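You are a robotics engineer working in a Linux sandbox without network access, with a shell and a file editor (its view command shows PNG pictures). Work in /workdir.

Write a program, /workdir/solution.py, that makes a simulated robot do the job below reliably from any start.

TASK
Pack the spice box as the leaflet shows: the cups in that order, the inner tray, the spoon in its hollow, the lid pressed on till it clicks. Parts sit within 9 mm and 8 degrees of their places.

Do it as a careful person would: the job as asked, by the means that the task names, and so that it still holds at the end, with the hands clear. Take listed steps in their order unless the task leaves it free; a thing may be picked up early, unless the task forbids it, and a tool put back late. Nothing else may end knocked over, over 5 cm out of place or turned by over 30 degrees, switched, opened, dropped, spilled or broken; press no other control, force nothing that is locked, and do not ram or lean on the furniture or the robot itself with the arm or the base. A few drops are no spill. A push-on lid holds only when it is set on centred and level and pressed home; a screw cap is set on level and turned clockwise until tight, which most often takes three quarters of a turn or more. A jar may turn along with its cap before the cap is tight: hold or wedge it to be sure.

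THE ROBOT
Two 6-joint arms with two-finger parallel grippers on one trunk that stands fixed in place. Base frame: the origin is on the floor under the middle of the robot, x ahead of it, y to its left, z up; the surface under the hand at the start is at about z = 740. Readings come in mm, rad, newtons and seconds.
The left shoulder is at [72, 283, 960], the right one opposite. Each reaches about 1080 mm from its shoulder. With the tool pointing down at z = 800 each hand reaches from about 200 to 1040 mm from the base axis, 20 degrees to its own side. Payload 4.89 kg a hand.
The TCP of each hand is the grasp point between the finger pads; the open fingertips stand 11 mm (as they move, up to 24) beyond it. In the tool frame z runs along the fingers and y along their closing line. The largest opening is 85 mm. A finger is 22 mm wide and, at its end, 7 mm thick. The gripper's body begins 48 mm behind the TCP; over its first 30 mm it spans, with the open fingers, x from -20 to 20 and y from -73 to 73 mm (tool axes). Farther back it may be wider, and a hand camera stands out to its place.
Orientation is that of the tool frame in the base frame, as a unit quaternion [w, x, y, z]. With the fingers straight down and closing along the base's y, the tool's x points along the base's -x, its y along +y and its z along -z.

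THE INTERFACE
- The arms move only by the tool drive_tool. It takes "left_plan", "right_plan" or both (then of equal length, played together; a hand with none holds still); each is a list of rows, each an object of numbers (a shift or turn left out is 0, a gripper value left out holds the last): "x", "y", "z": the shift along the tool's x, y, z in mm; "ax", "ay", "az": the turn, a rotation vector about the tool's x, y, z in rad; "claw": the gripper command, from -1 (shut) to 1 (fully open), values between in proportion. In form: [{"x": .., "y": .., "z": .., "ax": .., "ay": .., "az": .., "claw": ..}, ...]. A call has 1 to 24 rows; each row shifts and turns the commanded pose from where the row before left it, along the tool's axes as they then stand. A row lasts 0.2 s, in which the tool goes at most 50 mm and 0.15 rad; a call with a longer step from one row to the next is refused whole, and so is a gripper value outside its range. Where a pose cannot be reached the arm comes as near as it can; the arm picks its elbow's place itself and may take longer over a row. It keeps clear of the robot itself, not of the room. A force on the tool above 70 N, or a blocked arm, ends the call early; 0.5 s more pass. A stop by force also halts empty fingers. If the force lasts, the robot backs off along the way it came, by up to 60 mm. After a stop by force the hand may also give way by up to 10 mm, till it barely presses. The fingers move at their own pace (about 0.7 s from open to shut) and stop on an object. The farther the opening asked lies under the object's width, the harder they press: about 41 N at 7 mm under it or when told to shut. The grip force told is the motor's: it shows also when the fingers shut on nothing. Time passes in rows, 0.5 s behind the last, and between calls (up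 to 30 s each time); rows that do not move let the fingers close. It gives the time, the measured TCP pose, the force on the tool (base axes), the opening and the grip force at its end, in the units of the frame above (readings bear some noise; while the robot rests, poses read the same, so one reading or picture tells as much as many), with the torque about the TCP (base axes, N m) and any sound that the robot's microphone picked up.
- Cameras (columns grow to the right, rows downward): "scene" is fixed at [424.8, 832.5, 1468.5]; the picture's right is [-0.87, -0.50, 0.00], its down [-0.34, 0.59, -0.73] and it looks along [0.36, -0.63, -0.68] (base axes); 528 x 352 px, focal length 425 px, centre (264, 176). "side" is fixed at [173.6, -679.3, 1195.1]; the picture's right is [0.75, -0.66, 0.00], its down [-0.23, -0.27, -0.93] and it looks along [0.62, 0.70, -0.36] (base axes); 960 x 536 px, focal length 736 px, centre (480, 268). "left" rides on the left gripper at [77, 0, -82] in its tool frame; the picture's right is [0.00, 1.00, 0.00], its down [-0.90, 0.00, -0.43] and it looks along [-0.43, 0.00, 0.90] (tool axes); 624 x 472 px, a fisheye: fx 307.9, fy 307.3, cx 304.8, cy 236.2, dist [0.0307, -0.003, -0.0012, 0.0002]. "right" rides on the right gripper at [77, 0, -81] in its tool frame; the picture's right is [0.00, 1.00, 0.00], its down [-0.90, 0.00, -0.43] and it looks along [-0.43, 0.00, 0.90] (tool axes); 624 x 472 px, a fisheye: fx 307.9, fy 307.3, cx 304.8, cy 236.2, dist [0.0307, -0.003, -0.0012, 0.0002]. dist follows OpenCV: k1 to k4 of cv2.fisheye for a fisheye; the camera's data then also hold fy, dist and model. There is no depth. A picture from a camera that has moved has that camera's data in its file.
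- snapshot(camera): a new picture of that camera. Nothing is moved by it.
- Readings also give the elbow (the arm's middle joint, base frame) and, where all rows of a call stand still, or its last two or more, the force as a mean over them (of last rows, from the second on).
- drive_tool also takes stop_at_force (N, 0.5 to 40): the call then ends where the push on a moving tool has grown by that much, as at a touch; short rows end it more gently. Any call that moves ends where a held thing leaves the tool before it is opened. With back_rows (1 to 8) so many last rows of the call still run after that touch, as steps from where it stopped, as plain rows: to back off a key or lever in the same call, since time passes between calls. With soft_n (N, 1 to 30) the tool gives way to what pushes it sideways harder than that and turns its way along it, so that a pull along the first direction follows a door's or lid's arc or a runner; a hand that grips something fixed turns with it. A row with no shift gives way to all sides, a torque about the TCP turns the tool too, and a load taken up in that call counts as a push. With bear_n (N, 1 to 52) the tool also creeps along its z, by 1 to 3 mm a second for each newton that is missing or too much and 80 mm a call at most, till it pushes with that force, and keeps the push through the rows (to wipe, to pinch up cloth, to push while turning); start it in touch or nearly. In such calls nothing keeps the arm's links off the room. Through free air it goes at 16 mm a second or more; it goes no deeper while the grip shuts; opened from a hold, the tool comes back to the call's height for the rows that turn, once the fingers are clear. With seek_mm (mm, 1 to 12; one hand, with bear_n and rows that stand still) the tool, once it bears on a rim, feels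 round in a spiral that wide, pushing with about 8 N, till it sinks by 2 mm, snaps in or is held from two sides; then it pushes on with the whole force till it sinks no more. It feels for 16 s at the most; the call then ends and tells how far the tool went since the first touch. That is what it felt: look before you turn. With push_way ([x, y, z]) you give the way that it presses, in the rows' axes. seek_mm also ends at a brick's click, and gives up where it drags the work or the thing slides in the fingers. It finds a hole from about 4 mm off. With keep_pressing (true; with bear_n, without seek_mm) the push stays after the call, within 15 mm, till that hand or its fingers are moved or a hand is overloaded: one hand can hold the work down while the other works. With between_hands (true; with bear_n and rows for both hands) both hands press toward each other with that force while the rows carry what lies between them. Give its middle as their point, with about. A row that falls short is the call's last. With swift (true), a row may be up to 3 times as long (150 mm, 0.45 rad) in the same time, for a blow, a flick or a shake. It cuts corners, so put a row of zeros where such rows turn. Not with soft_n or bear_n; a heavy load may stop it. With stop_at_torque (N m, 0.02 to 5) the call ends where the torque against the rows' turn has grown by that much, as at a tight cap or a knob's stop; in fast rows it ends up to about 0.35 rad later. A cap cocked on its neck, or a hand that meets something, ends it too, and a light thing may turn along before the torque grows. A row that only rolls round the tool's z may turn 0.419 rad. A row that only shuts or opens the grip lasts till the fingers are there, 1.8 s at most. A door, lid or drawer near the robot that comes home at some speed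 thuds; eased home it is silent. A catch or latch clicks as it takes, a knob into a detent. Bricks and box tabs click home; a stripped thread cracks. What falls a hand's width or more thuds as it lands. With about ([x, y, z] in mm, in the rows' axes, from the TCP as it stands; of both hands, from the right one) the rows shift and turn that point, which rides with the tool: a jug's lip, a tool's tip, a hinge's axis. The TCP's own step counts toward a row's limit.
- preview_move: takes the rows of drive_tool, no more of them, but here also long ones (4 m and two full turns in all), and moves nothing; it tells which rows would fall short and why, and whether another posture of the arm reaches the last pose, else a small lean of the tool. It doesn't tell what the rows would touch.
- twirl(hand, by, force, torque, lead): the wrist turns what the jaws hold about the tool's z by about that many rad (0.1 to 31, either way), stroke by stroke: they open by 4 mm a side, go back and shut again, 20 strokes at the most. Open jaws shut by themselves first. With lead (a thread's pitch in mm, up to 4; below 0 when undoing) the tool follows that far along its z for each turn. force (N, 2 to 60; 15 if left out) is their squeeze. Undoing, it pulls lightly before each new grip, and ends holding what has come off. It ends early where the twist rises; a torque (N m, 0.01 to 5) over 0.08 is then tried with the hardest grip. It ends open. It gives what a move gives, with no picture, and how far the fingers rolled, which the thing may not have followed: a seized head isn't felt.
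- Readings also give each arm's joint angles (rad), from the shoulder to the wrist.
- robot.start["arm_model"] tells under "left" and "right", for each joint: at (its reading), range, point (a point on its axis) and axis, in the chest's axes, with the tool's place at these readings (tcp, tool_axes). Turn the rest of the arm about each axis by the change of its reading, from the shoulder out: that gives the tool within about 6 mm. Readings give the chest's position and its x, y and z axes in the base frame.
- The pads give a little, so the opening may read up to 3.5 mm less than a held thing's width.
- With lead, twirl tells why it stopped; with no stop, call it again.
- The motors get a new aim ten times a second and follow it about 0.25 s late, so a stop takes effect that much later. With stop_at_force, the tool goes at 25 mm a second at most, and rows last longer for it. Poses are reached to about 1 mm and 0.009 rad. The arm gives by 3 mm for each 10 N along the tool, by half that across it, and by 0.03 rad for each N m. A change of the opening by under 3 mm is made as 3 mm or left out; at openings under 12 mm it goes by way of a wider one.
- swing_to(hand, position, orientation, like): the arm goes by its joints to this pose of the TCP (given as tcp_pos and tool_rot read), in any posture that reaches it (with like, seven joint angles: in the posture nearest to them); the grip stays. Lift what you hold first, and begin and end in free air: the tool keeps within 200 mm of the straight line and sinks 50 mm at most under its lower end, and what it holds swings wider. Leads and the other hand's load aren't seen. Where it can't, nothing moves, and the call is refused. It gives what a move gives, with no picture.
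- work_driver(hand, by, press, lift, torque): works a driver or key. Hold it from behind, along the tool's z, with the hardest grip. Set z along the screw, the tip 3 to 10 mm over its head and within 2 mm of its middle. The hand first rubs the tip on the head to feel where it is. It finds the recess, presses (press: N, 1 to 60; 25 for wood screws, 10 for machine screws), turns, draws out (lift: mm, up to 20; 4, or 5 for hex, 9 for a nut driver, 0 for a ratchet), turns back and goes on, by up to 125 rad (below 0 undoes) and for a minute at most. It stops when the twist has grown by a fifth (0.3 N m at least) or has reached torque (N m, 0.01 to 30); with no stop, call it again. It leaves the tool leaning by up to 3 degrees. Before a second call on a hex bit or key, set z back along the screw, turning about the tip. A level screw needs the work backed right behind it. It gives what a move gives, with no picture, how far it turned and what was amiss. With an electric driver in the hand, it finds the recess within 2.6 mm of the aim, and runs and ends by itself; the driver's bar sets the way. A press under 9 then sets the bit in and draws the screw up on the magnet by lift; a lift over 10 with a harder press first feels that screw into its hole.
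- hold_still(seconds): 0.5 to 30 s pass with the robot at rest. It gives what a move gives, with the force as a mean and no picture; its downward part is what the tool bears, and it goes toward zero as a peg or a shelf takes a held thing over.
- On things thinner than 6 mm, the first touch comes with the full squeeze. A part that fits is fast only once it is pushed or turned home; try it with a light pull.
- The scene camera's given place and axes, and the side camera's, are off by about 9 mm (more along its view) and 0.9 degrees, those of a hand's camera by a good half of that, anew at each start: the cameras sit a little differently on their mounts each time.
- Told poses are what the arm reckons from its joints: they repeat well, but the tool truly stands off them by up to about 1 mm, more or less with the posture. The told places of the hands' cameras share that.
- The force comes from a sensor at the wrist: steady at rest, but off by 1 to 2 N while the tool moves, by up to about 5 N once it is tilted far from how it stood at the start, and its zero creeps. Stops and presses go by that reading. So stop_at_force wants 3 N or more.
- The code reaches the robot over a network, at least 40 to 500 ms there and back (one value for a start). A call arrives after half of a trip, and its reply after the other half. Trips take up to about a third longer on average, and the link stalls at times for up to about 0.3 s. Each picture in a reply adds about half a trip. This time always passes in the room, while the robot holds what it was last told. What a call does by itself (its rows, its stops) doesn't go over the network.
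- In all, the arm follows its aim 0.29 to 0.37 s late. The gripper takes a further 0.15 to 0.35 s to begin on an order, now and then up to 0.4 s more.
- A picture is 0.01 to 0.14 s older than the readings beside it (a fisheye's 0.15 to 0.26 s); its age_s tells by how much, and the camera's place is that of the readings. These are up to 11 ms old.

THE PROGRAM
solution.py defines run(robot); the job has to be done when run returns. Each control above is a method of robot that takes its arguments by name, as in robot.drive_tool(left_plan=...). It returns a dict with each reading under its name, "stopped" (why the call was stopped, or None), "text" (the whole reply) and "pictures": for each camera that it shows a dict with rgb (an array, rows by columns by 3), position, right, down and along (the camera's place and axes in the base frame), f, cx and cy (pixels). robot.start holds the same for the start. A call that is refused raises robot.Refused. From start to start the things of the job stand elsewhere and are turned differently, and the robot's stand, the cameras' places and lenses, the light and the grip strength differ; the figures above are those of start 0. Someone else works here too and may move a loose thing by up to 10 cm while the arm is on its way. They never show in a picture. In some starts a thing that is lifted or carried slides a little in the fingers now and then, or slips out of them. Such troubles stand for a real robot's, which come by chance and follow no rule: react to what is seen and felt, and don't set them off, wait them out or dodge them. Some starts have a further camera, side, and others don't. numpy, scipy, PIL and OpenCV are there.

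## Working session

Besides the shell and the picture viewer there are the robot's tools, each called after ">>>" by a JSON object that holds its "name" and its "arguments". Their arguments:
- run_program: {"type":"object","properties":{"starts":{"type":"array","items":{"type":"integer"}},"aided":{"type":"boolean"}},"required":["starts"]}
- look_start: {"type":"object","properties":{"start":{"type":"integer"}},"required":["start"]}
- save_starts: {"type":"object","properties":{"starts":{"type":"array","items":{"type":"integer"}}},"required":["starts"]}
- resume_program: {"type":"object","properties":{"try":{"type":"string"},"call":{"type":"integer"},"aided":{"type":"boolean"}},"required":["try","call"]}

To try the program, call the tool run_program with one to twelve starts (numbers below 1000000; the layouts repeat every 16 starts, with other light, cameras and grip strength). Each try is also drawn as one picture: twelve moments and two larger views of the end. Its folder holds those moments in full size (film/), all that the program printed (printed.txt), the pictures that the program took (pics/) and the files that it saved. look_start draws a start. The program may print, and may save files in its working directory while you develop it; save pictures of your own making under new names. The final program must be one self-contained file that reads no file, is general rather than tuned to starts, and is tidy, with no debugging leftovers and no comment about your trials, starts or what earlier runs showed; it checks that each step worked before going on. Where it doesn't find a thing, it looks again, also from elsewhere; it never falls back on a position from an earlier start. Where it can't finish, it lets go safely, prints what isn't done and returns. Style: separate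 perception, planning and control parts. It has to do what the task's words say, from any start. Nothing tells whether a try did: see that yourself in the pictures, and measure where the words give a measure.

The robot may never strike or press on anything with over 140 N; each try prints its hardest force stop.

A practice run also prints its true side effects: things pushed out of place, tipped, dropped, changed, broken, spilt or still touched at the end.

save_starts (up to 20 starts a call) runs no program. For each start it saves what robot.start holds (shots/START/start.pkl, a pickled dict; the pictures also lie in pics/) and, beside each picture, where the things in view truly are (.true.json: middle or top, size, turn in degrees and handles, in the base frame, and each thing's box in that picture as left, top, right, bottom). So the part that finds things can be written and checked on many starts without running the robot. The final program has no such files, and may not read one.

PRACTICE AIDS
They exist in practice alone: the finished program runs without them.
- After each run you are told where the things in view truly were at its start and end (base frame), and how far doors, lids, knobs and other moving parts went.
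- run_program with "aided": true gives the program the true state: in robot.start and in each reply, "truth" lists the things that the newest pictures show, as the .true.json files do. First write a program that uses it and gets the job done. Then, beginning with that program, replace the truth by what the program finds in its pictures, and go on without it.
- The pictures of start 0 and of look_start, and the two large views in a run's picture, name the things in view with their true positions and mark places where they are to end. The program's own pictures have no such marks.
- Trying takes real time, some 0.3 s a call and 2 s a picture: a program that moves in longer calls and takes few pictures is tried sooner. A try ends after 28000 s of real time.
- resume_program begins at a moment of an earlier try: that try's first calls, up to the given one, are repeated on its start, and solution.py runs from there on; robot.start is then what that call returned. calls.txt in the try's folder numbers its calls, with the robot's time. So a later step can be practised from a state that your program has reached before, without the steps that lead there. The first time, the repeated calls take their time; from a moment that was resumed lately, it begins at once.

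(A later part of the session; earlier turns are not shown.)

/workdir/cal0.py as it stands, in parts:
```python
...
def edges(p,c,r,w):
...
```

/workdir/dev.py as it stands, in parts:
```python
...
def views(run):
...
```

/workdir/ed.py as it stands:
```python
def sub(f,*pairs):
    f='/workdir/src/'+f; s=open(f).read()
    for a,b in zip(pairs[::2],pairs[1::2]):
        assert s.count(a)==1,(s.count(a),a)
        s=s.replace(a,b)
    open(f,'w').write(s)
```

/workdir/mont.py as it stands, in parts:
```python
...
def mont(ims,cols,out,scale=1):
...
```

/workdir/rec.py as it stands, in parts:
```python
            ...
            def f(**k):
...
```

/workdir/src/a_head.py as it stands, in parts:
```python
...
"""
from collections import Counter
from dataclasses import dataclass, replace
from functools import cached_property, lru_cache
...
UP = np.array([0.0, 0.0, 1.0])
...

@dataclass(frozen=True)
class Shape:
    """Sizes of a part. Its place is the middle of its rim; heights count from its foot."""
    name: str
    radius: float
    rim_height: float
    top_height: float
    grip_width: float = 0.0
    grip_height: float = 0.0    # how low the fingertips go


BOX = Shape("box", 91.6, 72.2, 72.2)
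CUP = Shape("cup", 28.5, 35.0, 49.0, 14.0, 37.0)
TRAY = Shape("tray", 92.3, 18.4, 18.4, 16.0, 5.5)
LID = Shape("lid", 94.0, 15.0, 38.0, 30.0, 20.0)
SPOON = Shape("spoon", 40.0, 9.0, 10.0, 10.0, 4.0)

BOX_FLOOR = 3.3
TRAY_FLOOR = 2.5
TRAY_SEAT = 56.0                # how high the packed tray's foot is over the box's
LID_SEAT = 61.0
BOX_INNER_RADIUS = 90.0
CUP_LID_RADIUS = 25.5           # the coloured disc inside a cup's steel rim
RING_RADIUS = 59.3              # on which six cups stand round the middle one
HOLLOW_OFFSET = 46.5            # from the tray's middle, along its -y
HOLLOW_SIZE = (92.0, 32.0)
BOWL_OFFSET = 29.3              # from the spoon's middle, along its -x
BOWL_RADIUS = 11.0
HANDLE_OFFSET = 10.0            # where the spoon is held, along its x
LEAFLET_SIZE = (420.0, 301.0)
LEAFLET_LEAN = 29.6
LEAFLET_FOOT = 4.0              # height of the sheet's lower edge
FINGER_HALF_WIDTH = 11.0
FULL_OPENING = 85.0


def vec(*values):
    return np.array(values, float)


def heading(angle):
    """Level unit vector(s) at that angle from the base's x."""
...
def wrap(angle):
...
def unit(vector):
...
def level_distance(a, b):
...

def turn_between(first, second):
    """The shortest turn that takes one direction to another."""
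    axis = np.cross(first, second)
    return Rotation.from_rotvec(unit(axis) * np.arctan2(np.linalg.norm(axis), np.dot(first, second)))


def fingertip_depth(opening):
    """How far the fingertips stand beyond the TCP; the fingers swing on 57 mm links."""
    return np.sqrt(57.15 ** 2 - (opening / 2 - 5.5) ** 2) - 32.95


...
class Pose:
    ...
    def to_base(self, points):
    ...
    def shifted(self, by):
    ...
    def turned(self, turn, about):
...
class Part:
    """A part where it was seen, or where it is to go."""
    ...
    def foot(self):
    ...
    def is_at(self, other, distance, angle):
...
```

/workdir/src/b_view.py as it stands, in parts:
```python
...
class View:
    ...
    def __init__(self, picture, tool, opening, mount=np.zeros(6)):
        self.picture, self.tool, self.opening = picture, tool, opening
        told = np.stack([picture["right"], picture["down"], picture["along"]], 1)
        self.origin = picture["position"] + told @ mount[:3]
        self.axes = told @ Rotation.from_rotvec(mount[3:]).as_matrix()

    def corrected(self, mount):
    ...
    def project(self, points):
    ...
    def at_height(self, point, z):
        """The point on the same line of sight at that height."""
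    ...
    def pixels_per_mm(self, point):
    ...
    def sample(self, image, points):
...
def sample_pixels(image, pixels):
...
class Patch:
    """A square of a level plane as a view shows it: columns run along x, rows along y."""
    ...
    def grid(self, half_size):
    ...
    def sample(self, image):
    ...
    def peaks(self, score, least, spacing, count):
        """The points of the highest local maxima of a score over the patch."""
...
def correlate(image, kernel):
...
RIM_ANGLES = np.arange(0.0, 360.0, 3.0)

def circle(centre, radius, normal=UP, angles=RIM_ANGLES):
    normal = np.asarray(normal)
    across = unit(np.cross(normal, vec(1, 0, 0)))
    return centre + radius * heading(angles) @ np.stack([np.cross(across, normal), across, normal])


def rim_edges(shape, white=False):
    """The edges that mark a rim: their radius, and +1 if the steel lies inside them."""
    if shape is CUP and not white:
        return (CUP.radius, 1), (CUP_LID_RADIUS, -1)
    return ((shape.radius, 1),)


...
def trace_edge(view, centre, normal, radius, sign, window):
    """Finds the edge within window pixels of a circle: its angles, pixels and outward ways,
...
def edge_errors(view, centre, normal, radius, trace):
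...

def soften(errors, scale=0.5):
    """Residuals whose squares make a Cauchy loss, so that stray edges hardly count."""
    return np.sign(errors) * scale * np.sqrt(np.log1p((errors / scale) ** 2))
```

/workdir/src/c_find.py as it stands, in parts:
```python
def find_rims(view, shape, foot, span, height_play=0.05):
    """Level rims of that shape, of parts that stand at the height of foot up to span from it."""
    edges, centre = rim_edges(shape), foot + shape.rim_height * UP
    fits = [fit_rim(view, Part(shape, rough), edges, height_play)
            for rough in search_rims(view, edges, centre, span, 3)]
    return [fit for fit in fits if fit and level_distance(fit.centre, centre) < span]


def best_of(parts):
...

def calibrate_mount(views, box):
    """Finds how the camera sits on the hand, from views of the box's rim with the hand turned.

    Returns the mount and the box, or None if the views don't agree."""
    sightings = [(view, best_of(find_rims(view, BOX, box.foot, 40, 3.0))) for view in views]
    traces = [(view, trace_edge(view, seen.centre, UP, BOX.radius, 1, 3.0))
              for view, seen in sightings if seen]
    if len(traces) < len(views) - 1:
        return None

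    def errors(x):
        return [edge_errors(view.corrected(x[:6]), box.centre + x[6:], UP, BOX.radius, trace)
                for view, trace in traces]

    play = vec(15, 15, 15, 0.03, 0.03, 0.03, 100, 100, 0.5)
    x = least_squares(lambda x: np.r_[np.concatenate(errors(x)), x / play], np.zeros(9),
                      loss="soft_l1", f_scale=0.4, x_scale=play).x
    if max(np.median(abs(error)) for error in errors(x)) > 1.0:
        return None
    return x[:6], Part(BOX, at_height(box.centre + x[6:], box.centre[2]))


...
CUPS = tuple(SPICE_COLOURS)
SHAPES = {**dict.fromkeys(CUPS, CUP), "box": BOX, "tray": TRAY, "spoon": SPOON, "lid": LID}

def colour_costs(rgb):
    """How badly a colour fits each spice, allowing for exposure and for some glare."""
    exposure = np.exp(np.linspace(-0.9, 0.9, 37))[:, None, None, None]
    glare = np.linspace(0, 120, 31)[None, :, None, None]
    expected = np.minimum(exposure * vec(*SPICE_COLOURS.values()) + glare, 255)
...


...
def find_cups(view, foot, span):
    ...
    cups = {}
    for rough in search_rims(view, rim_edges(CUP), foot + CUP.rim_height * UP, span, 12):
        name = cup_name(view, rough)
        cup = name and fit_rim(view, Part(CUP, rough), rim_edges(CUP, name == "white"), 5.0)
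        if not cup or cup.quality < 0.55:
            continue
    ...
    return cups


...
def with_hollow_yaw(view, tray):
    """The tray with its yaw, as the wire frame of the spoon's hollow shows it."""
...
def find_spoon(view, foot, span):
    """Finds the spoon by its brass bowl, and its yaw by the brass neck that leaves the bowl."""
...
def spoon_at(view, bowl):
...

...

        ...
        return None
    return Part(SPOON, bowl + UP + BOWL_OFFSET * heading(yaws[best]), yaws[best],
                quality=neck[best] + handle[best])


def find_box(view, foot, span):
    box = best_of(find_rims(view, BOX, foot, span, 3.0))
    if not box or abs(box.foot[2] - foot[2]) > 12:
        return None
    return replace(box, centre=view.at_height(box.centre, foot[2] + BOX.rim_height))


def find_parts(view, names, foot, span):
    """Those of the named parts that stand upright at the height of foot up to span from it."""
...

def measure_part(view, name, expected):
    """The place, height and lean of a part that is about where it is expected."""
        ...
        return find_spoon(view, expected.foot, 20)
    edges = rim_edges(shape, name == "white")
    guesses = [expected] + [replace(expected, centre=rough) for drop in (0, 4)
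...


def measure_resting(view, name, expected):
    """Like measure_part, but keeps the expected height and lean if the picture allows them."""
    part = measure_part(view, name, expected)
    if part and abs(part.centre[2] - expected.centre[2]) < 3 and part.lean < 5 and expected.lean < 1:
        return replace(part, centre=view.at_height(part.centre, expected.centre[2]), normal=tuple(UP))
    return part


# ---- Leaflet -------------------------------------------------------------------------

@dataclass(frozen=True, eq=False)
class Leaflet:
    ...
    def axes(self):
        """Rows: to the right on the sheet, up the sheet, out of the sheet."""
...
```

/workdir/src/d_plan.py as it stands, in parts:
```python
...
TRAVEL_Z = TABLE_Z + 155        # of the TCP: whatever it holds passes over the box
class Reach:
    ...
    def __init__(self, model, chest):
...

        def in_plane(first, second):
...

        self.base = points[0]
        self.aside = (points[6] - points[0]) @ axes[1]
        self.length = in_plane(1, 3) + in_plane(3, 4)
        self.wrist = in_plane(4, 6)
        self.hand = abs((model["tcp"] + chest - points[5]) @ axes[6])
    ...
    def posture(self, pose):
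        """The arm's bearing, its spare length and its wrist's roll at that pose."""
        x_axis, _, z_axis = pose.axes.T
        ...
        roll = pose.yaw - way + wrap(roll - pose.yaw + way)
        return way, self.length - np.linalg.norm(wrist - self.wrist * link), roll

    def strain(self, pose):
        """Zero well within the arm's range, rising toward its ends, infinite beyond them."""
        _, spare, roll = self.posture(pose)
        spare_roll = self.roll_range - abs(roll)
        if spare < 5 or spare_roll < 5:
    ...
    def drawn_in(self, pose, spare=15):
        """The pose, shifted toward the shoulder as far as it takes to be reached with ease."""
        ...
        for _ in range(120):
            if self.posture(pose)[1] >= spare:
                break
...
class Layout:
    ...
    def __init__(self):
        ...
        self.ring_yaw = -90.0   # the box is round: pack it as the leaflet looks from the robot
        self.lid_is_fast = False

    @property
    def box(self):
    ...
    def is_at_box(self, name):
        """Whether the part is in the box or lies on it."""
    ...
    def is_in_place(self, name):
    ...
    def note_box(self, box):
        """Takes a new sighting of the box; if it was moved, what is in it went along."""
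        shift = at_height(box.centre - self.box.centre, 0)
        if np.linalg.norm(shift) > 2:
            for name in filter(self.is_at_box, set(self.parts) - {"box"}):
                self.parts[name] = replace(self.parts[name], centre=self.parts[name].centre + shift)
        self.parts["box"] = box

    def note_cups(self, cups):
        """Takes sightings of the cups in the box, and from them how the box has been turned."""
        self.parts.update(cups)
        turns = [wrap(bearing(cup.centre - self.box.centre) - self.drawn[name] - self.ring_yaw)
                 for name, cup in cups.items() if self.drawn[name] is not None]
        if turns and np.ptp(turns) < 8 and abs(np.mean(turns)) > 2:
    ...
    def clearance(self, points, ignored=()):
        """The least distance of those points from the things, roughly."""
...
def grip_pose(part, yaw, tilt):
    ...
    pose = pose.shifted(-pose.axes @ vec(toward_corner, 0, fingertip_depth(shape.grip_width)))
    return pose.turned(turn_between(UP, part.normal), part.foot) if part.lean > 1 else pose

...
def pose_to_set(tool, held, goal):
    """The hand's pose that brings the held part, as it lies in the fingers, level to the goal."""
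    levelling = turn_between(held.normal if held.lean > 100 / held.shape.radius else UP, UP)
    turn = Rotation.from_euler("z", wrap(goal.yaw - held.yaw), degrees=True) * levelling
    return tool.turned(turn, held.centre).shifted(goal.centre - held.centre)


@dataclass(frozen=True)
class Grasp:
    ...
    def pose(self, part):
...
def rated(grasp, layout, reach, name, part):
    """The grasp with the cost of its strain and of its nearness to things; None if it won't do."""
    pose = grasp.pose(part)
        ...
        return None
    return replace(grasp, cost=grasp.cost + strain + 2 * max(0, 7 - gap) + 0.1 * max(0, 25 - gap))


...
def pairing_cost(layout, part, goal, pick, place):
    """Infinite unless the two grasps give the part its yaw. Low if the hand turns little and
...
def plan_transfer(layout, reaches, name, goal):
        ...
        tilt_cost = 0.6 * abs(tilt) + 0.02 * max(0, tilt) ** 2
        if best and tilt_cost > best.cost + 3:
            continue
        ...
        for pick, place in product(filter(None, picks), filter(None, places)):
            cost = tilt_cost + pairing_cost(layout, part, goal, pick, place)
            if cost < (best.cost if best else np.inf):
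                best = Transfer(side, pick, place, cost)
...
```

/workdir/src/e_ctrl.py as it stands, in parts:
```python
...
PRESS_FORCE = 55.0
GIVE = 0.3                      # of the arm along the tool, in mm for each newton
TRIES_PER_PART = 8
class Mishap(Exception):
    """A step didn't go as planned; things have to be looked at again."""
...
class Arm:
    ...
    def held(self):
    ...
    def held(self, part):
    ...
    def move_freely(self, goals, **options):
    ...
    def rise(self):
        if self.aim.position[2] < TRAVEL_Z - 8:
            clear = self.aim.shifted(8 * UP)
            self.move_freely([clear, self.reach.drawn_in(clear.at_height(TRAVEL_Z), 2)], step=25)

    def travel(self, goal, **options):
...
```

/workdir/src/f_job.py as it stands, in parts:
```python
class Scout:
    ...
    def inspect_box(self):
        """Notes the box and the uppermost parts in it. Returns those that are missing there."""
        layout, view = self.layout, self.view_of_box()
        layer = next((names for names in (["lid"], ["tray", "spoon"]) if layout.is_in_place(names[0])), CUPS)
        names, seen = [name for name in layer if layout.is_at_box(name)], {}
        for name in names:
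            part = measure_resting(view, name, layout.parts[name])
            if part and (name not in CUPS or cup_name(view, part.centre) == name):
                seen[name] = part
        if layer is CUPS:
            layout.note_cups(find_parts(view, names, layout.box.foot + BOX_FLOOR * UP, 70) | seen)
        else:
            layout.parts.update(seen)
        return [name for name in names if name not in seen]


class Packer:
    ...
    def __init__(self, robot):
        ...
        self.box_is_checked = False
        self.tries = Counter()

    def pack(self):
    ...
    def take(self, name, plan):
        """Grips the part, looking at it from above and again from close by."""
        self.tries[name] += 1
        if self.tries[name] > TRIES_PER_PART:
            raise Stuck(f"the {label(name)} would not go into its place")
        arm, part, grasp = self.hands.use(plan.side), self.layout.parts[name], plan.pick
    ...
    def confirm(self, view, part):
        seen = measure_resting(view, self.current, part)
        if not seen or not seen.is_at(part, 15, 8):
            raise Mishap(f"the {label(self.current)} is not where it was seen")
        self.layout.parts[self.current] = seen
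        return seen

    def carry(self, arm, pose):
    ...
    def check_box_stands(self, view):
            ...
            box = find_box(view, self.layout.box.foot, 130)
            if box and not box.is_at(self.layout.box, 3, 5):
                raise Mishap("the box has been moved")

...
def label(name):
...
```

```bash
cd /workdir && python3 - <<'EOF'
from ed import sub
sub('d_plan.py',
'self.aside = (points[6] - points[0]) @ axes[1]','self.aside = (points[5] - points[0]) @ axes[1]',
'self.wrist = in_plane(4, 6)','self.wrist = abs((points[6] - points[5]) @ axes[5])')
sub('c_find.py',
'''def calibrate_mount(views, box):''','''def sight_box(view, foot, span):
    """The box's rim at the height at which it appears, which an uncalibrated camera gets wrong."""
    best = None
    for error in (0, 8, -8, 16, -16, 24, -24):
        rims = find_rims(view, BOX, foot + error * UP, span, 3.0)
        best = best_of([best] + [rim for rim in rims if abs(rim.foot[2] - foot[2]) < 27])
        if view.is_calibrated or (best and best.quality > 0.9):
            break
    return best


def find_box(view, foot, span):
    box = sight_box(view, foot, span)
    return box and replace(box, centre=view.at_height(box.centre, foot[2] + BOX.rim_height))


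def calibrate_mount(views, box):''',
'(view, best_of(find_rims(view, BOX, box.foot, 40, 3.0)))','(view, sight_box(view, box.foot, 40))',
'''def find_box(view, foot, span):
    box = best_of(find_rims(view, BOX, foot, span, 3.0))
    if not box or abs(box.foot[2] - foot[2]) > 12:
        return None
    return replace(box, centre=view.at_height(box.centre, foot[2] + BOX.rim_height))


''','')
sub('b_view.py',
'''        self.picture, self.tool, self.opening = picture, tool, opening
''','''        self.picture, self.tool, self.opening = picture, tool, opening
        self.is_calibrated = mount.any()
''')
EOF
python3 t3.py
cat > t5.py <<'EOF'
from dev import *
import dev
D=[]
for r in sorted(glob.glob('runs/009*'))+['runs/005_start0']:
    if '101' in r: continue
    for i,v in enumerate(views(r[5:])):
        if 'box' not in v.T: continue
        b=vec(*v.T['box']['centre'])
        if any(n in v.T and level_distance(vec(*v.T[n]['centre']),b)<150 for n in('tray','lid')): continue
        if level_distance(v.tool.position,b)>70 or v.opening<18: continue
        for n in CUPS:
            t=v.T.get(n)
            if t and abs(t['centre'][2]-768)<1.5 and level_distance(vec(*t['centre']),b)<80: D.append((r[5:],i,n,v,vec(*t['centre'][:2],778.3)))
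def test(f,only=None,verbose=True):
    rng=np.random.default_rng(0);E={}
    for r,i,n,v,c in D:
        if only and n!=only: continue
        p=f(v,n,Part(CUP,c+vec(*rng.normal(0,1.5,2),0)))
        e=p and np.r_[p.centre-c,p.lean,p.quality]
        if p is None or np.linalg.norm(e[:3])>2.2:
            if verbose: print(r,i,n,e,round(v.tool.position[2]))
        E.setdefault(n,[]).append(e if p else np.full(5,np.nan))
    for n,e in E.items():
        e=np.array(e);d=np.linalg.norm(e[:,:3],axis=1);print(n,len(e),'none',np.isnan(d).sum(),'bad',(d>2.2).sum(),'med',np.nanmedian(d).round(2),'p90',np.nanpercentile(d,90).round(2))
if __name__=='__main__': test(measure_resting,verbose=False)
EOF
python3 t5.py
```

```text
0 4.5 red:r-25,170>130 o36 c22 | brown:l-20,-170>-130 o36 c19
1 4.2 red:r-30,170>140 o36 c24 | black:l10,-10>-160 o36 c13
2 5.3 red:r-20,170>130 o36 c19 | brown:r15,50>50 o36 c14
3 3.3 black:l-15,150>10 o36 c16 | spoon:r-35,182>90 o32 c37
4 3.8 yellow:l-20,-150>-160 o36 c19
5 3.7 orange:l15,-20>110 o36 c19
6 3.5 red:r-20,180>130 o36 c19 | spoon:l-20,110>-90 o35 c27
7 3.7 red:l-20,140>130 o36 c19
8 4.2 white:r-15,-150>-130 o36 c15 | brown:r15,50>50 o36 c14 | black:l-25,150>20 o36 c23 | spoon:l-40,144>-90 o32 c31
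9 3.7 orange:r-20,-140>-70 o36 c19 | black:l15,-20>-170 o36 c18
10 3.6 white:r-30,160>160 o36 c21 | spoon:l20,7>-90 o39 c30
11 3.5 green:r15,10>-110 o36 c20 | brown:r-25,-140>-120 o36 c22
12 3.6 orange:r-35,180>-30 o36 c33
13 3.9 green:ASIDE Grasp(yaw=-150.0, tilt=-45, opening=36.0, cost=np.float64(1.5720961254121864))
14 3.7 brown:r-25,-160>-130 o36 c22 | orange:r-20,-130>-70 o36 c19
15 4.0 white:r-15,-150>-130 o36 c12 | red:l-35,140>90 o36 c29
white 116 none 2 bad 65 med 4.68 p90 10.22
green 107 none 0 bad 5 med 0.58 p90 1.66
red 49 none 0 bad 1 med 0.65 p90 1.43
yellow 33 none 0 bad 0 med 0.8 p90 1.36
brown 28 none 0 bad 0 med 0.82 p90 1.18
orange 23 none 0 bad 0 med 0.82 p90 1.47
black 4 none 0 bad 0 med 0.45 p90 0.83
```

```bash
cd /workdir && cat > t6.py <<'EOF'
from t5 import *
W=[d for d in D if d[2]=='white'];ims=[]
for r,i,n,v,c in W[::4][:28]:
    p=Patch(v,c,44,0.4);im=np.ascontiguousarray(sample_pixels(v.rgb,p.pixels)[...,::-1]).astype(np.uint8)
    cv2.putText(im,f'{r[-3:]} {i}',(2,14),0,.5,(0,255,255),1);ims.append(im)
mont(ims,7,'v/a.png',1.0)
EOF
python3 t6.py
```

```text
(no output)
```

View /workdir/v/a.png

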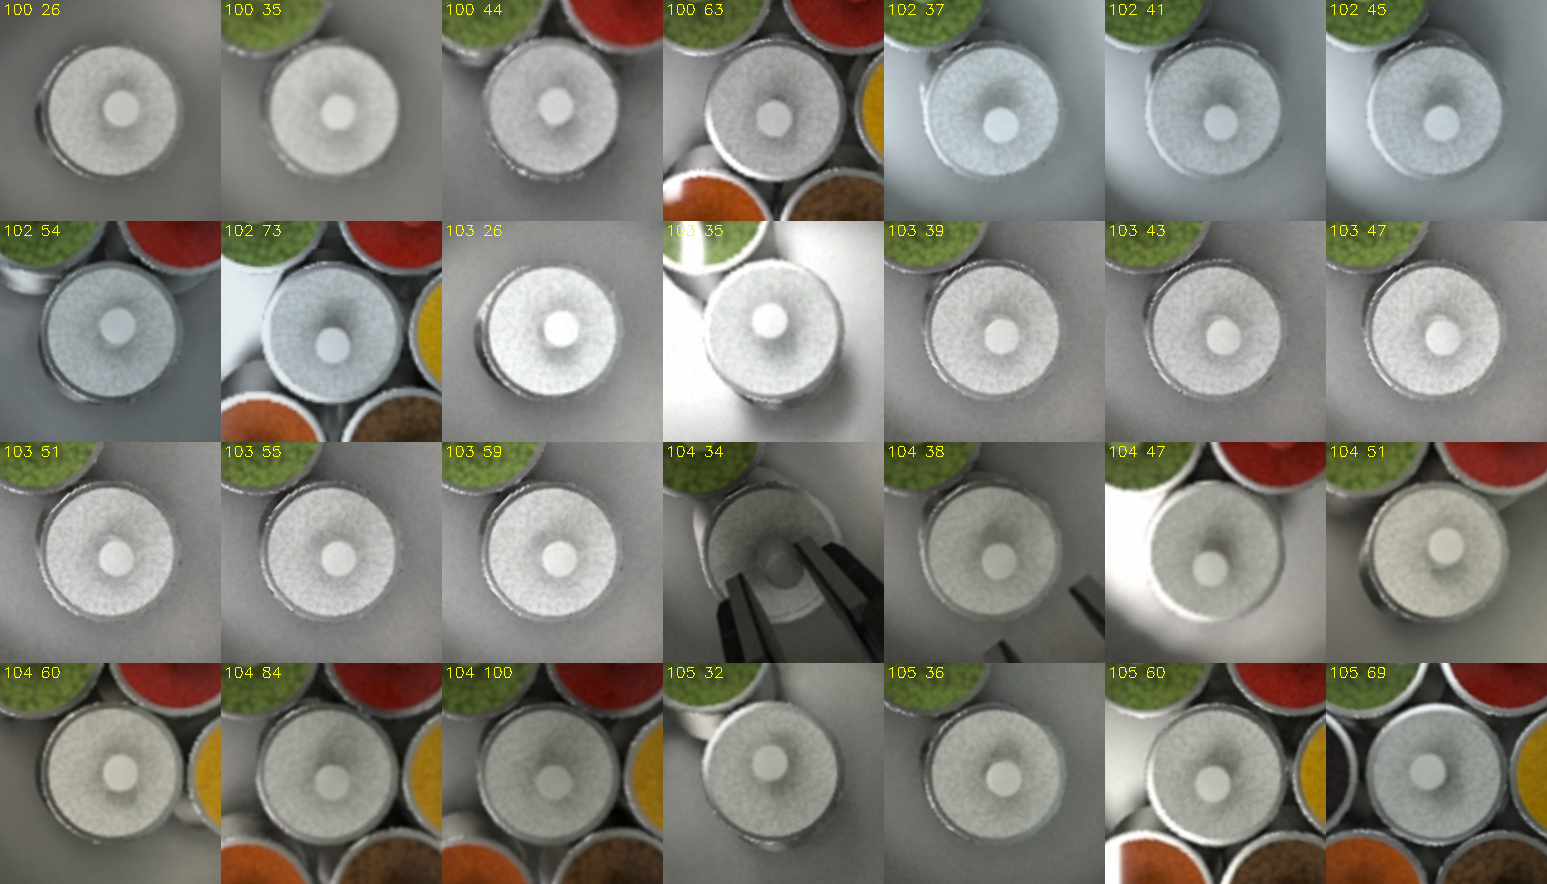

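```bash
cd /workdir && python3 - <<'EOF'
from ed import sub
s=open('src/b_view.py').read()
a=s.index('def rim_edges');b=s.index('def soften')
s=s[:a]+'''@dataclass(frozen=True)
class Edge:
    """A round edge of a part. sign is 1 if it is brighter within, -1 if without, 0 if either."""
    radius: float
    sign: int = 1
    height: float = 0.0         # over the rim

    def points(self, part, angles=RIM_ANGLES):
        return circle(part.centre + self.height * vec(*part.normal), self.radius, part.normal, angles)


CUP_EDGES = (Edge(CUP.radius), Edge(CUP_LID_RADIUS, -1))
WHITE_CUP_EDGES = (Edge(CUP.radius), Edge(CUP_LID_RADIUS, 0),
                   Edge(CUP.grip_width / 2, 1, CUP.top_height - CUP.rim_height))


def search_rims(view, edges, centre, span, count):
    """Rough middles of level rims at the height of centre, up to span from it."""
    radius = edges[0].radius
    patch = Patch(view, centre, span + radius + 5, 1.25 if radius < 50 else 2.5)
    steel = patch.sample(view.steel)
    slope_x, slope_y = cv2.Sobel(steel, -1, 1, 0) / 8, cv2.Sobel(steel, -1, 0, 1) / 8
    weight = patch.clear / (np.hypot(slope_x, slope_y) + 3.0)
    x, y = patch.grid(radius + 5)
    distance = np.hypot(x, y) + 1e-9
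    scores = []
    for edge in (edge for edge in edges if not edge.height):
        band = np.clip(1 - abs(distance - edge.radius) / patch.step, 0, None)
        band /= band.sum()
        fall = -(correlate(slope_x * weight, band * x / distance)
                 + correlate(slope_y * weight, band * y / distance))
        scores.append((edge.sign or 1) * fall / np.maximum(correlate(patch.clear, band), 0.45))
    return patch.peaks(np.max(scores, 0), 0.3, radius, count)


class Trace:
    """Where a picture shows an edge, within window pixels of where it is expected."""

    def __init__(self, view, part, edge, window):
        pixels = view.project(edge.points(part))
        along = unit(np.roll(pixels, -1, 0) - np.roll(pixels, 1, 0))
        outward = np.stack([along[:, 1], -along[:, 0]], 1)
        outward *= np.sign(np.sum(outward * (pixels - pixels.mean(0))))
        offsets = np.arange(-window - 2, window + 2.01, 0.125)
        lines = pixels[:, None] + offsets[None, :, None] * outward[:, None]
        fall = -8 * gaussian_filter1d(sample_pixels(view.steel, lines), 6, 1, order=1)[:, 16:-16]
        fall, lines = edge.sign * fall if edge.sign else abs(fall), lines[:, 16:-16]
        best = fall.argmax(1)
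        shown = sample_pixels(view.clear, lines[:, [0, -1]]).min(1) > 0.99
        found = shown & (fall.max(1) > 2.5) & (best > 0) & (best < fall.shape[1] - 1)
        self.edge, self.shown = edge, shown.mean()
        self.angles, self.pixels, self.outward = RIM_ANGLES[found], lines[found, best[found]], outward[found]

    def errors(self, view, part):
        expected = view.project(self.edge.points(part, self.angles))
        return np.sum((expected - self.pixels) * self.outward, 1)


def fit_rim(view, guess, edges, height_play=0.05, lean_play=0.01):
    """Refines a part's place on its rim's edges. The plays say how far its height and lean may
    differ from the guess. Returns None unless the picture bears the rim out."""
    def placed(change):
        normal = unit(guess.normal + np.radians(change[3:]) @ plane_axes(guess.normal)[:2])
        return replace(guess, centre=guess.centre + change[:3], normal=tuple(normal))

    def errors(change):
        part = placed(change)
        return np.concatenate([soften(trace.errors(view, part)) for trace in traces] + [change / play])

    play = vec(50, 50, height_play, lean_play, lean_play)
    change = np.zeros(5)
    first = max(3.0, 0.05 * guess.shape.radius * view.pixels_per_mm(guess.centre))
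    for window in (first, 3.0, 2.0):
        traces = [Trace(view, placed(change), edge, window) for edge in edges]
        if sum(len(trace.angles) for trace in traces) < 20:
            return None
        traces = [trace for trace in traces if len(trace.angles)]
        change = least_squares(errors, change, xtol=1e-4, ftol=1e-5).x
    part, rims = placed(change), [trace for trace in traces if not trace.edge.height]
    matched = {angle for trace in rims for angle in trace.angles[abs(trace.errors(view, part)) < 1.0]}
    quality = len(matched) / len(RIM_ANGLES)
    if quality < 0.3 or quality < 0.6 * max(trace.shown for trace in rims):
        return None
    return replace(part, quality=quality)


'''+s[b:]
s=s.replace('''def circle(centre, radius, normal=UP, angles=RIM_ANGLES):
    normal = np.asarray(normal)
    across = unit(np.cross(normal, vec(1, 0, 0)))
    return centre + radius * heading(angles) @ np.stack([np.cross(across, normal), across, normal])
''','''def circle(centre, radius, normal=UP, angles=RIM_ANGLES):
    return centre + radius * heading(angles) @ plane_axes(normal)
''')
open('src/b_view.py','w').write(s)
sub('a_head.py','''def fingertip_depth(opening):''','''def plane_axes(normal):
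    """Rows: the base's x, y and z after the shortest turn that takes z to the normal."""
    x, y, z = normal
    share = 1 / (1 + z + 1e-12)
    return vec((1 - share * x * x, -share * x * y, -x), (-share * x * y, 1 - share * y * y, -y), (x, y, z))


def fingertip_depth(opening):''',
'''def turn_between(first, second):
    """The shortest turn that takes one direction to another."""
    axis = np.cross(first, second)
    return Rotation.from_rotvec(unit(axis) * np.arctan2(np.linalg.norm(axis), np.dot(first, second)))


''','',
'''def fingertip_depth(opening):''','''def levelling(normal):
    """The shortest turn that stands the normal upright."""
    return Rotation.from_matrix(plane_axes(normal))


def fingertip_depth(opening):''')
sub('d_plan.py','turn_between(UP, part.normal)','levelling(part.normal).inv()',
'''    levelling = turn_between(held.normal if held.lean > 100 / held.shape.radius else UP, UP)
    turn = Rotation.from_euler("z", wrap(goal.yaw - held.yaw), degrees=True) * levelling
''','''    turn = Rotation.from_euler("z", wrap(goal.yaw - held.yaw), degrees=True)
    if held.lean > 100 / held.shape.radius:     # more than the picture's doubt
        turn = turn * levelling(held.normal)
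''')
sub('c_find.py',
'edges, centre = rim_edges(shape), foot','edges, centre = [Edge(shape.radius)], foot',
'''    traces = [(view, trace_edge(view, seen.centre, UP, BOX.radius, 1, 3.0))
              for view, seen in sightings if seen]
''','''    traces = [(view, Trace(view, seen, Edge(BOX.radius), 3.0)) for view, seen in sightings if seen]
''',
'''        return [edge_errors(view.corrected(x[:6]), box.centre + x[6:], UP, BOX.radius, trace)
                for view, trace in traces]
''','''        return [trace.errors(view.corrected(x[:6]), Part(BOX, box.centre + x[6:])) for view, trace in traces]
''',
'''search_rims(view, rim_edges(CUP), foot + CUP.rim_height * UP, span, 12):''','''search_rims(view, CUP_EDGES + WHITE_CUP_EDGES[1:], foot + CUP.rim_height * UP, span, 12):''',
'rim_edges(CUP, name == "white"), 5.0)','edges_of(name), 5.0)',
'edges = rim_edges(shape, name == "white")','edges = edges_of(name)',
'''def colour_costs(rgb):''','''def edges_of(name):
    if name in CUPS:
        return WHITE_CUP_EDGES if name == "white" else CUP_EDGES
    return [Edge(SHAPES[name].radius)]


def colour_costs(rgb):''',
'''    part = measure_part(view, name, expected)
    if part and abs(part.centre[2] - expected.centre[2]) < 3 and part.lean < 5 and expected.lean < 1:
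        return replace(part, centre=view.at_height(part.centre, expected.centre[2]), normal=tuple(UP))
    return part
''','''    part = measure_part(view, name, expected)
    if not part or expected.lean > 1:
        return part
    doubt = 0.7 / (part.shape.radius * view.pixels_per_mm(part.centre))     # of its size
    height_doubt = 1.5 + doubt * (view.origin[2] - part.centre[2])
    if abs(part.centre[2] - expected.centre[2]) > height_doubt or part.lean > 250 / part.shape.radius:
        return part
    return replace(part, centre=view.at_height(part.centre, expected.centre[2]), normal=tuple(UP))
''')
EOF
sed -i 's/verbose=False/verbose=True/' t5.py; time python3 t5.py
```

```text
009_start103 35 white [-2.94 -0.83  0.    0.    0.64] 895
009_start103 41 white None 813
009_start103 48 white [-0.94  0.82 -5.32  5.33  0.8 ] 895
009_start104 34 white [ 3.01  3.21 -4.85  1.26  0.43] 813
009_start104 35 green [-2.53  0.31  0.    0.    0.93] 984
009_start104 39 green [-2.28  0.39  0.    0.    0.95] 965
009_start104 49 red [-2.19 -0.54  0.    0.    1.  ] 988
009_start104 49 green [-2.51  0.03  0.    0.    0.97] 988
009_start105 60 white [-0.58  4.59 -6.15  9.26  0.74] 895
white 116 none 1 bad 4 med 0.65 p90 1.55
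green 107 none 0 bad 3 med 0.58 p90 1.58
red 49 none 0 bad 1 med 0.65 p90 1.43
yellow 33 none 0 bad 0 med 0.8 p90 1.36
brown 28 none 0 bad 0 med 0.82 p90 1.18
orange 23 none 0 bad 0 med 0.82 p90 1.47
black 4 none 0 bad 0 med 0.45 p90 0.83
real	0m37.657s
user	0m37.082s
sys	0m0.764s
```

```bash
cd /workdir && python3 - <<'EOF'
from ed import sub
s=open('src/c_find.py').read()
a=s.index('def measure_part');b=s.index('# ---- Leaflet')
s=s[:a]+'''def measure_part(view, name, expected, resting=False):
    """The place, height and lean of a part that is about where it is expected. A resting part
    keeps the expected height and lean unless others fit the picture clearly better."""
    if name == "spoon":
        return find_spoon(view, expected.foot, 20)
    edges = edges_of(name)
    guesses = [expected] + [replace(expected, centre=rough) for drop in (0, 4)
                            for rough in search_rims(view, edges, expected.centre - drop * UP, 15, 1)
                            if level_distance(rough, expected.centre) < 20]
    part = best_of(fit_rim(view, guess, edges, 3.0, 3.0) for guess in guesses)
    if resting and expected.lean < 0.5:
        guesses = [replace(expected, centre=view.at_height(guess.centre, expected.centre[2]))
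                   for guess in guesses[:2] + [part] if guess]
        upright = best_of(fit_rim(view, guess, edges) for guess in guesses)
        if upright and (not part or upright.quality > 0.85 * part.quality):
            part = replace(upright, centre=at_height(upright.centre, expected.centre[2]), normal=tuple(UP))
    return with_hollow_yaw(view, part) if part and name == "tray" else part


'''+s[b:]
open('src/c_find.py','w').write(s)
EOF
sed -i 's/test(measure_resting/test(lambda v,n,p: measure_part(v,n,p,True)/' t5.py; time python3 t5.py
```

```text
009_start103 35 white [-3.21 -0.63  0.    0.    0.64] 895
009_start104 34 white [1.67 2.42 0.   0.   0.38] 813
009_start104 35 green [-2.53  0.17  0.    0.    0.93] 984
009_start104 39 green [-2.31  0.26  0.    0.    0.96] 965
009_start104 49 red [-2.2  -0.51  0.    0.    1.  ] 988
009_start104 49 green [-2.42 -0.01  0.    0.    0.97] 988
009_start105 60 white [0.09 3.63 0.   0.   0.71] 895
white 116 none 0 bad 3 med 0.62 p90 1.47
green 107 none 0 bad 3 med 0.59 p90 1.56
red 49 none 0 bad 1 med 0.66 p90 1.43
yellow 33 none 0 bad 0 med 0.78 p90 1.29
brown 28 none 0 bad 0 med 0.82 p90 1.2
orange 23 none 0 bad 0 med 0.89 p90 1.51
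black 4 none 0 bad 0 med 0.44 p90 0.8
real	1m35.960s
user	1m35.197s
sys	0m0.927s
```

```bash
cd /workdir && python3 - <<'EOF'
from ed import sub
sub('b_view.py',
'    for edge in (edge for edge in edges if not edge.height):','    for edge in edges:',
'''    part, rims = placed(change), [trace for trace in traces if not trace.edge.height]
    matched = {angle for trace in rims for angle in trace.angles[abs(trace.errors(view, part)) < 1.0]}
    quality = len(matched) / len(RIM_ANGLES)
    if quality < 0.3 or quality < 0.6 * max(trace.shown for trace in rims):
        return None
    return replace(part, quality=quality)
''','''    part, on_rim, on_knob = placed(change), set(), set()
    for trace in traces:
        (on_knob if trace.edge.height else on_rim).update(trace.angles[abs(trace.errors(view, part)) < 1])
    if len(on_rim) / len(RIM_ANGLES) < max(0.3, 0.6 * traces[0].shown):
        return None
    return replace(part, quality=(len(on_rim) + 0.2 * len(on_knob)) / len(RIM_ANGLES))
''')
sub('c_find.py',
'''    guesses = [expected] + [replace(expected, centre=rough) for drop in (0, 4)
                            for rough in search_rims(view, edges, expected.centre - drop * UP, 15, 1)
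                            if level_distance(rough, expected.centre) < 20]
''','''    centres = [expected.centre]
    for edge, drop in product(edges, (0, 4)):
        for rough in search_rims(view, [edge], expected.centre + (edge.height - drop) * UP, 15, 1):
            rough = rough - edge.height * UP
            if 1 < np.linalg.norm(centres - rough, axis=1).min() < 20:
                centres.append(rough)
    guesses = [replace(expected, centre=centre) for centre in centres]
''',
'''        guesses = [replace(expected, centre=view.at_height(guess.centre, expected.centre[2]))
                   for guess in guesses[:2] + [part] if guess]
        upright = best_of(fit_rim(view, guess, edges) for guess in guesses)
''','''        upright = best_of(fit_rim(view, guess, edges) for guess in guesses
                          if guess.centre[2] > expected.centre[2] - 1)
''')
EOF
time python3 t5.py
```

```text
009_start104 34 white [ 3.01  3.21 -4.85  1.26  0.43] 813
009_start104 35 green [-2.53  0.17  0.    0.    0.93] 984
009_start104 39 green [-2.31  0.26  0.    0.    0.96] 965
009_start104 49 red [-2.2  -0.51  0.    0.    1.  ] 988
009_start104 49 green [-2.42 -0.01  0.    0.    0.97] 988
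white 116 none 0 bad 1 med 0.62 p90 1.31
green 107 none 0 bad 3 med 0.59 p90 1.56
red 49 none 0 bad 1 med 0.66 p90 1.43
yellow 33 none 0 bad 0 med 0.78 p90 1.29
brown 28 none 0 bad 0 med 0.82 p90 1.2
orange 23 none 0 bad 0 med 0.89 p90 1.51
black 4 none 0 bad 0 med 0.44 p90 0.8
real	2m8.719s
user	2m7.777s
sys	0m0.885s
```

```bash
cd /workdir && python3 - <<'EOF'
from ed import sub
sub('a_head.py','from collections import Counter\n','from collections import defaultdict\n')
sub('c_find.py','if view.is_calibrated or (best and best.quality > 0.9):','if best and (view.is_calibrated or best.quality > 0.9):',
'quality=neck[best] + handle[best])','quality=(neck[best] + handle[best]) / 0.16)')
sub('d_plan.py',
'''        return way, self.length - np.linalg.norm(wrist - self.wrist * link), roll
''','''        stretch = np.linalg.norm(wrist - self.wrist * link - self.aside * heading(way + 90))
        return self.length - stretch, roll
''',
'''The arm's bearing, its spare length and its''','''The arm's spare length and its''',
'''        _, spare, roll = self.posture(pose)
        spare_roll''','''        spare, roll = self.posture(pose)
        spare_roll''',
'''        _, spare, roll = self.posture(pose)
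        return''','''        spare, roll = self.posture(pose)
        return''',
'self.posture(pose)[1] >= spare','self.posture(pose)[0] >= spare',
'''        self.lid_is_fast = False
''','''        self.lid_is_fast = False
        self.tried = defaultdict(list)      # the grasps made so far on each part
''',
'''        if np.linalg.norm(shift) > 2:
            for name in filter(self.is_at_box, set(self.parts) - {"box"}):
                self.parts[name] = replace(self.parts[name], centre=self.parts[name].centre + shift)
        self.parts["box"] = box
''','''        if np.linalg.norm(shift) > 4:
            for name in [name for name in self.parts if self.is_at_box(name)]:
                self.parts[name] = replace(self.parts[name], centre=self.parts[name].centre + shift)
        elif not self.is_at_box("tray"):
            self.parts["box"] = box
''',
'''    return replace(grasp, cost=grasp.cost + strain + 2 * max(0, 7 - gap) + 0.1 * max(0, 25 - gap))
''','''    sight_gap = layout.clearance(np.linspace(part.centre, pose.to_base(CAMERA_PLACE), 25), [name])
    cost = strain + 2 * max(0, 7 - gap) + 0.1 * max(0, 25 - gap) + max(0, 15 - sight_gap)
    return replace(grasp, cost=grasp.cost + cost)
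''',
'''"""The grasp with the cost of its strain and of its nearness to things; None if it won't do."""''',
'''"""The grasp with the cost of its strain, and of things near the hand or in the camera's
    sight; None if it won't do."""''',
'''            cost = tilt_cost + pairing_cost(layout, part, goal, pick, place)
''','''            repeats = sum(abs(wrap(pick.yaw - tried.yaw)) < 45 for tried in layout.tried[name])
            cost = tilt_cost + pairing_cost(layout, part, goal, pick, place) + 6 * max(0, repeats - 1)
''',
'best.cost + 3:','best.cost + 2:')
sub('a_head.py','FULL_OPENING = 85.0\n','FULL_OPENING = 85.0\nCAMERA_PLACE = np.array([77.0, 0.0, -82.0])     # in the tool frame\n')
sub('e_ctrl.py','GIVE = 0.3  ','GIVE = 0.5  ',
'''        if self.aim.position[2] < TRAVEL_Z - 8:
            clear = self.aim.shifted(8 * UP)
            self.move_freely([clear, self.reach.drawn_in(clear.at_height(TRAVEL_Z), 2)], step=25)
''','''        for spare in (2, 30):
            if self.aim.position[2] < TRAVEL_Z - 8:
                clear = self.aim.shifted(8 * UP)
                self.move_freely([clear, self.reach.drawn_in(clear.at_height(TRAVEL_Z), spare)], step=25)
''')
sub('f_job.py',
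'''        self.tries = Counter()
''','',
'''        self.tries[name] += 1
        if self.tries[name] > TRIES_PER_PART:
''','''        self.layout.tried[name].append(plan.pick)
        if len(self.layout.tried[name]) > TRIES_PER_PART:
''',
'''        seen = measure_resting(view, self.current, part)
        if not seen or not seen.is_at(part, 15, 8):
            raise Mishap(f"the {label(self.current)} is not where it was seen")
        self.layout.parts[self.current] = seen
        return seen
''','''        """The part as this view shows it; a poor view only tells that it is still there."""
        seen = measure_part(view, self.current, part, resting=True)
        if not seen or not seen.is_at(part, 15 if seen.quality > 0.5 else 6, 10):
            raise Mishap(f"the {label(self.current)} is not where it was seen")
        self.layout.parts[self.current] = seen if seen.quality > 0.5 else part
        return self.layout.parts[self.current]
''',
'''        """Notes the box and the uppermost parts in it. Returns those that are missing there."""''',
'''        """Notes the box and the uppermost parts in it. Returns those that have left their places."""''',
'''        names, seen = [name for name in layer if layout.is_at_box(name)], {}
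        for name in names:
            part = measure_resting(view, name, layout.parts[name])
''','''        names, seen = [name for name in layer if layout.is_in_place(name)], {}
        for name in names:
            part = measure_part(view, name, layout.parts[name], resting=True)
''',
'''        if layer is CUPS:
            layout.note_cups(find_parts(view, names, layout.box.foot + BOX_FLOOR * UP, 70) | seen)
        else:
            layout.parts.update(seen)
        return [name for name in names if name not in seen]
''','''        if layer is CUPS:
            seen = find_parts(view, names, layout.box.foot + BOX_FLOOR * UP, 70) | seen
        layout.note_contents(seen)
        return [name for name in names if name not in seen or not layout.is_in_place(name)]
''',
'''            if box and not box.is_at(self.layout.box, 3, 5):
''','''            if box and not box.is_at(self.layout.box, 4, 5):
                self.layout.note_box(box)
''')
sub('d_plan.py','''    def note_cups(self, cups):
        """Takes sightings of the cups in the box, and from them how the box has been turned."""
        self.parts.update(cups)
''','''    def note_contents(self, seen):
        """Takes sightings of the parts in the box, and from the cups how the box is turned."""
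        self.parts.update(seen)
''','for name, cup in cups.items() if self.drawn[name] is not None]','for name, cup in seen.items() if self.drawn.get(name) is not None]')
EOF
python3 t3.py; bash build.sh
```

```text
0 7.3 red:r-20,170>130 o36 c20 | brown:l15,0>40 o36 c15 | lid:r0,20>20 o52 c14
1 7.4 red:r-25,170>130 o36 c22 | lid:r0,20>20 o52 c14
2 6.5 red:r15,10>-40 o36 c15 | lid:r0,20>20 o52 c14
3 5.0 black:l10,-10>-160 o36 c13 | spoon:r-30,182>90 o32 c34 | lid:r0,0>0 o52 c14
4 7.7 yellow:l15,-10>-10 o36 c14 | lid:r0,0>0 o52 c14
5 7.2 orange:r15,40>100 o36 c15 | lid:l0,-20>-20 o52 c14
6 7.0 red:r15,20>-40 o36 c16 | spoon:l-20,100>-90 o32 c21 | lid:r0,10>10 o52 c14
7 7.9 red:l-20,130>130 o36 c18 | lid:r0,20>20 o52 c14
8 8.3 white:r-15,-130>-130 o36 c12 | black:l-25,140>20 o36 c22 | spoon:l-35,144>-90 o32 c28 | lid:r0,30>30 o52 c14
9 7.3 orange:r15,30>100 o36 c16 | black:l15,-50>-160 o36 c17 | lid:r0,0>0 o52 c14
10 7.1 white:r-25,-150>-130 o36 c18 | spoon:l20,27>-90 o32 c24 | lid:r0,10>10 o52 c14
11 8.1 green:r15,-10>-100 o36 c16 | brown:r20,30>40 o36 c21 | lid:r0,10>10 o52 c14
12 8.0 orange:r-35,170>-30 o36 c32 | lid:r0,-10>-10 o52 c14
13 8.4 green:r-35,-160>110 o36 c55 | lid:r0,20>20 o52 c14
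14 8.2 brown:r-25,-150>-130 o36 c22 | orange:r15,30>100 o36 c15 | lid:l0,-20>-20 o52 c14
15 7.2 red:l-30,140>130 o36 c26 | lid:l0,-30>-30 o52 c14
```

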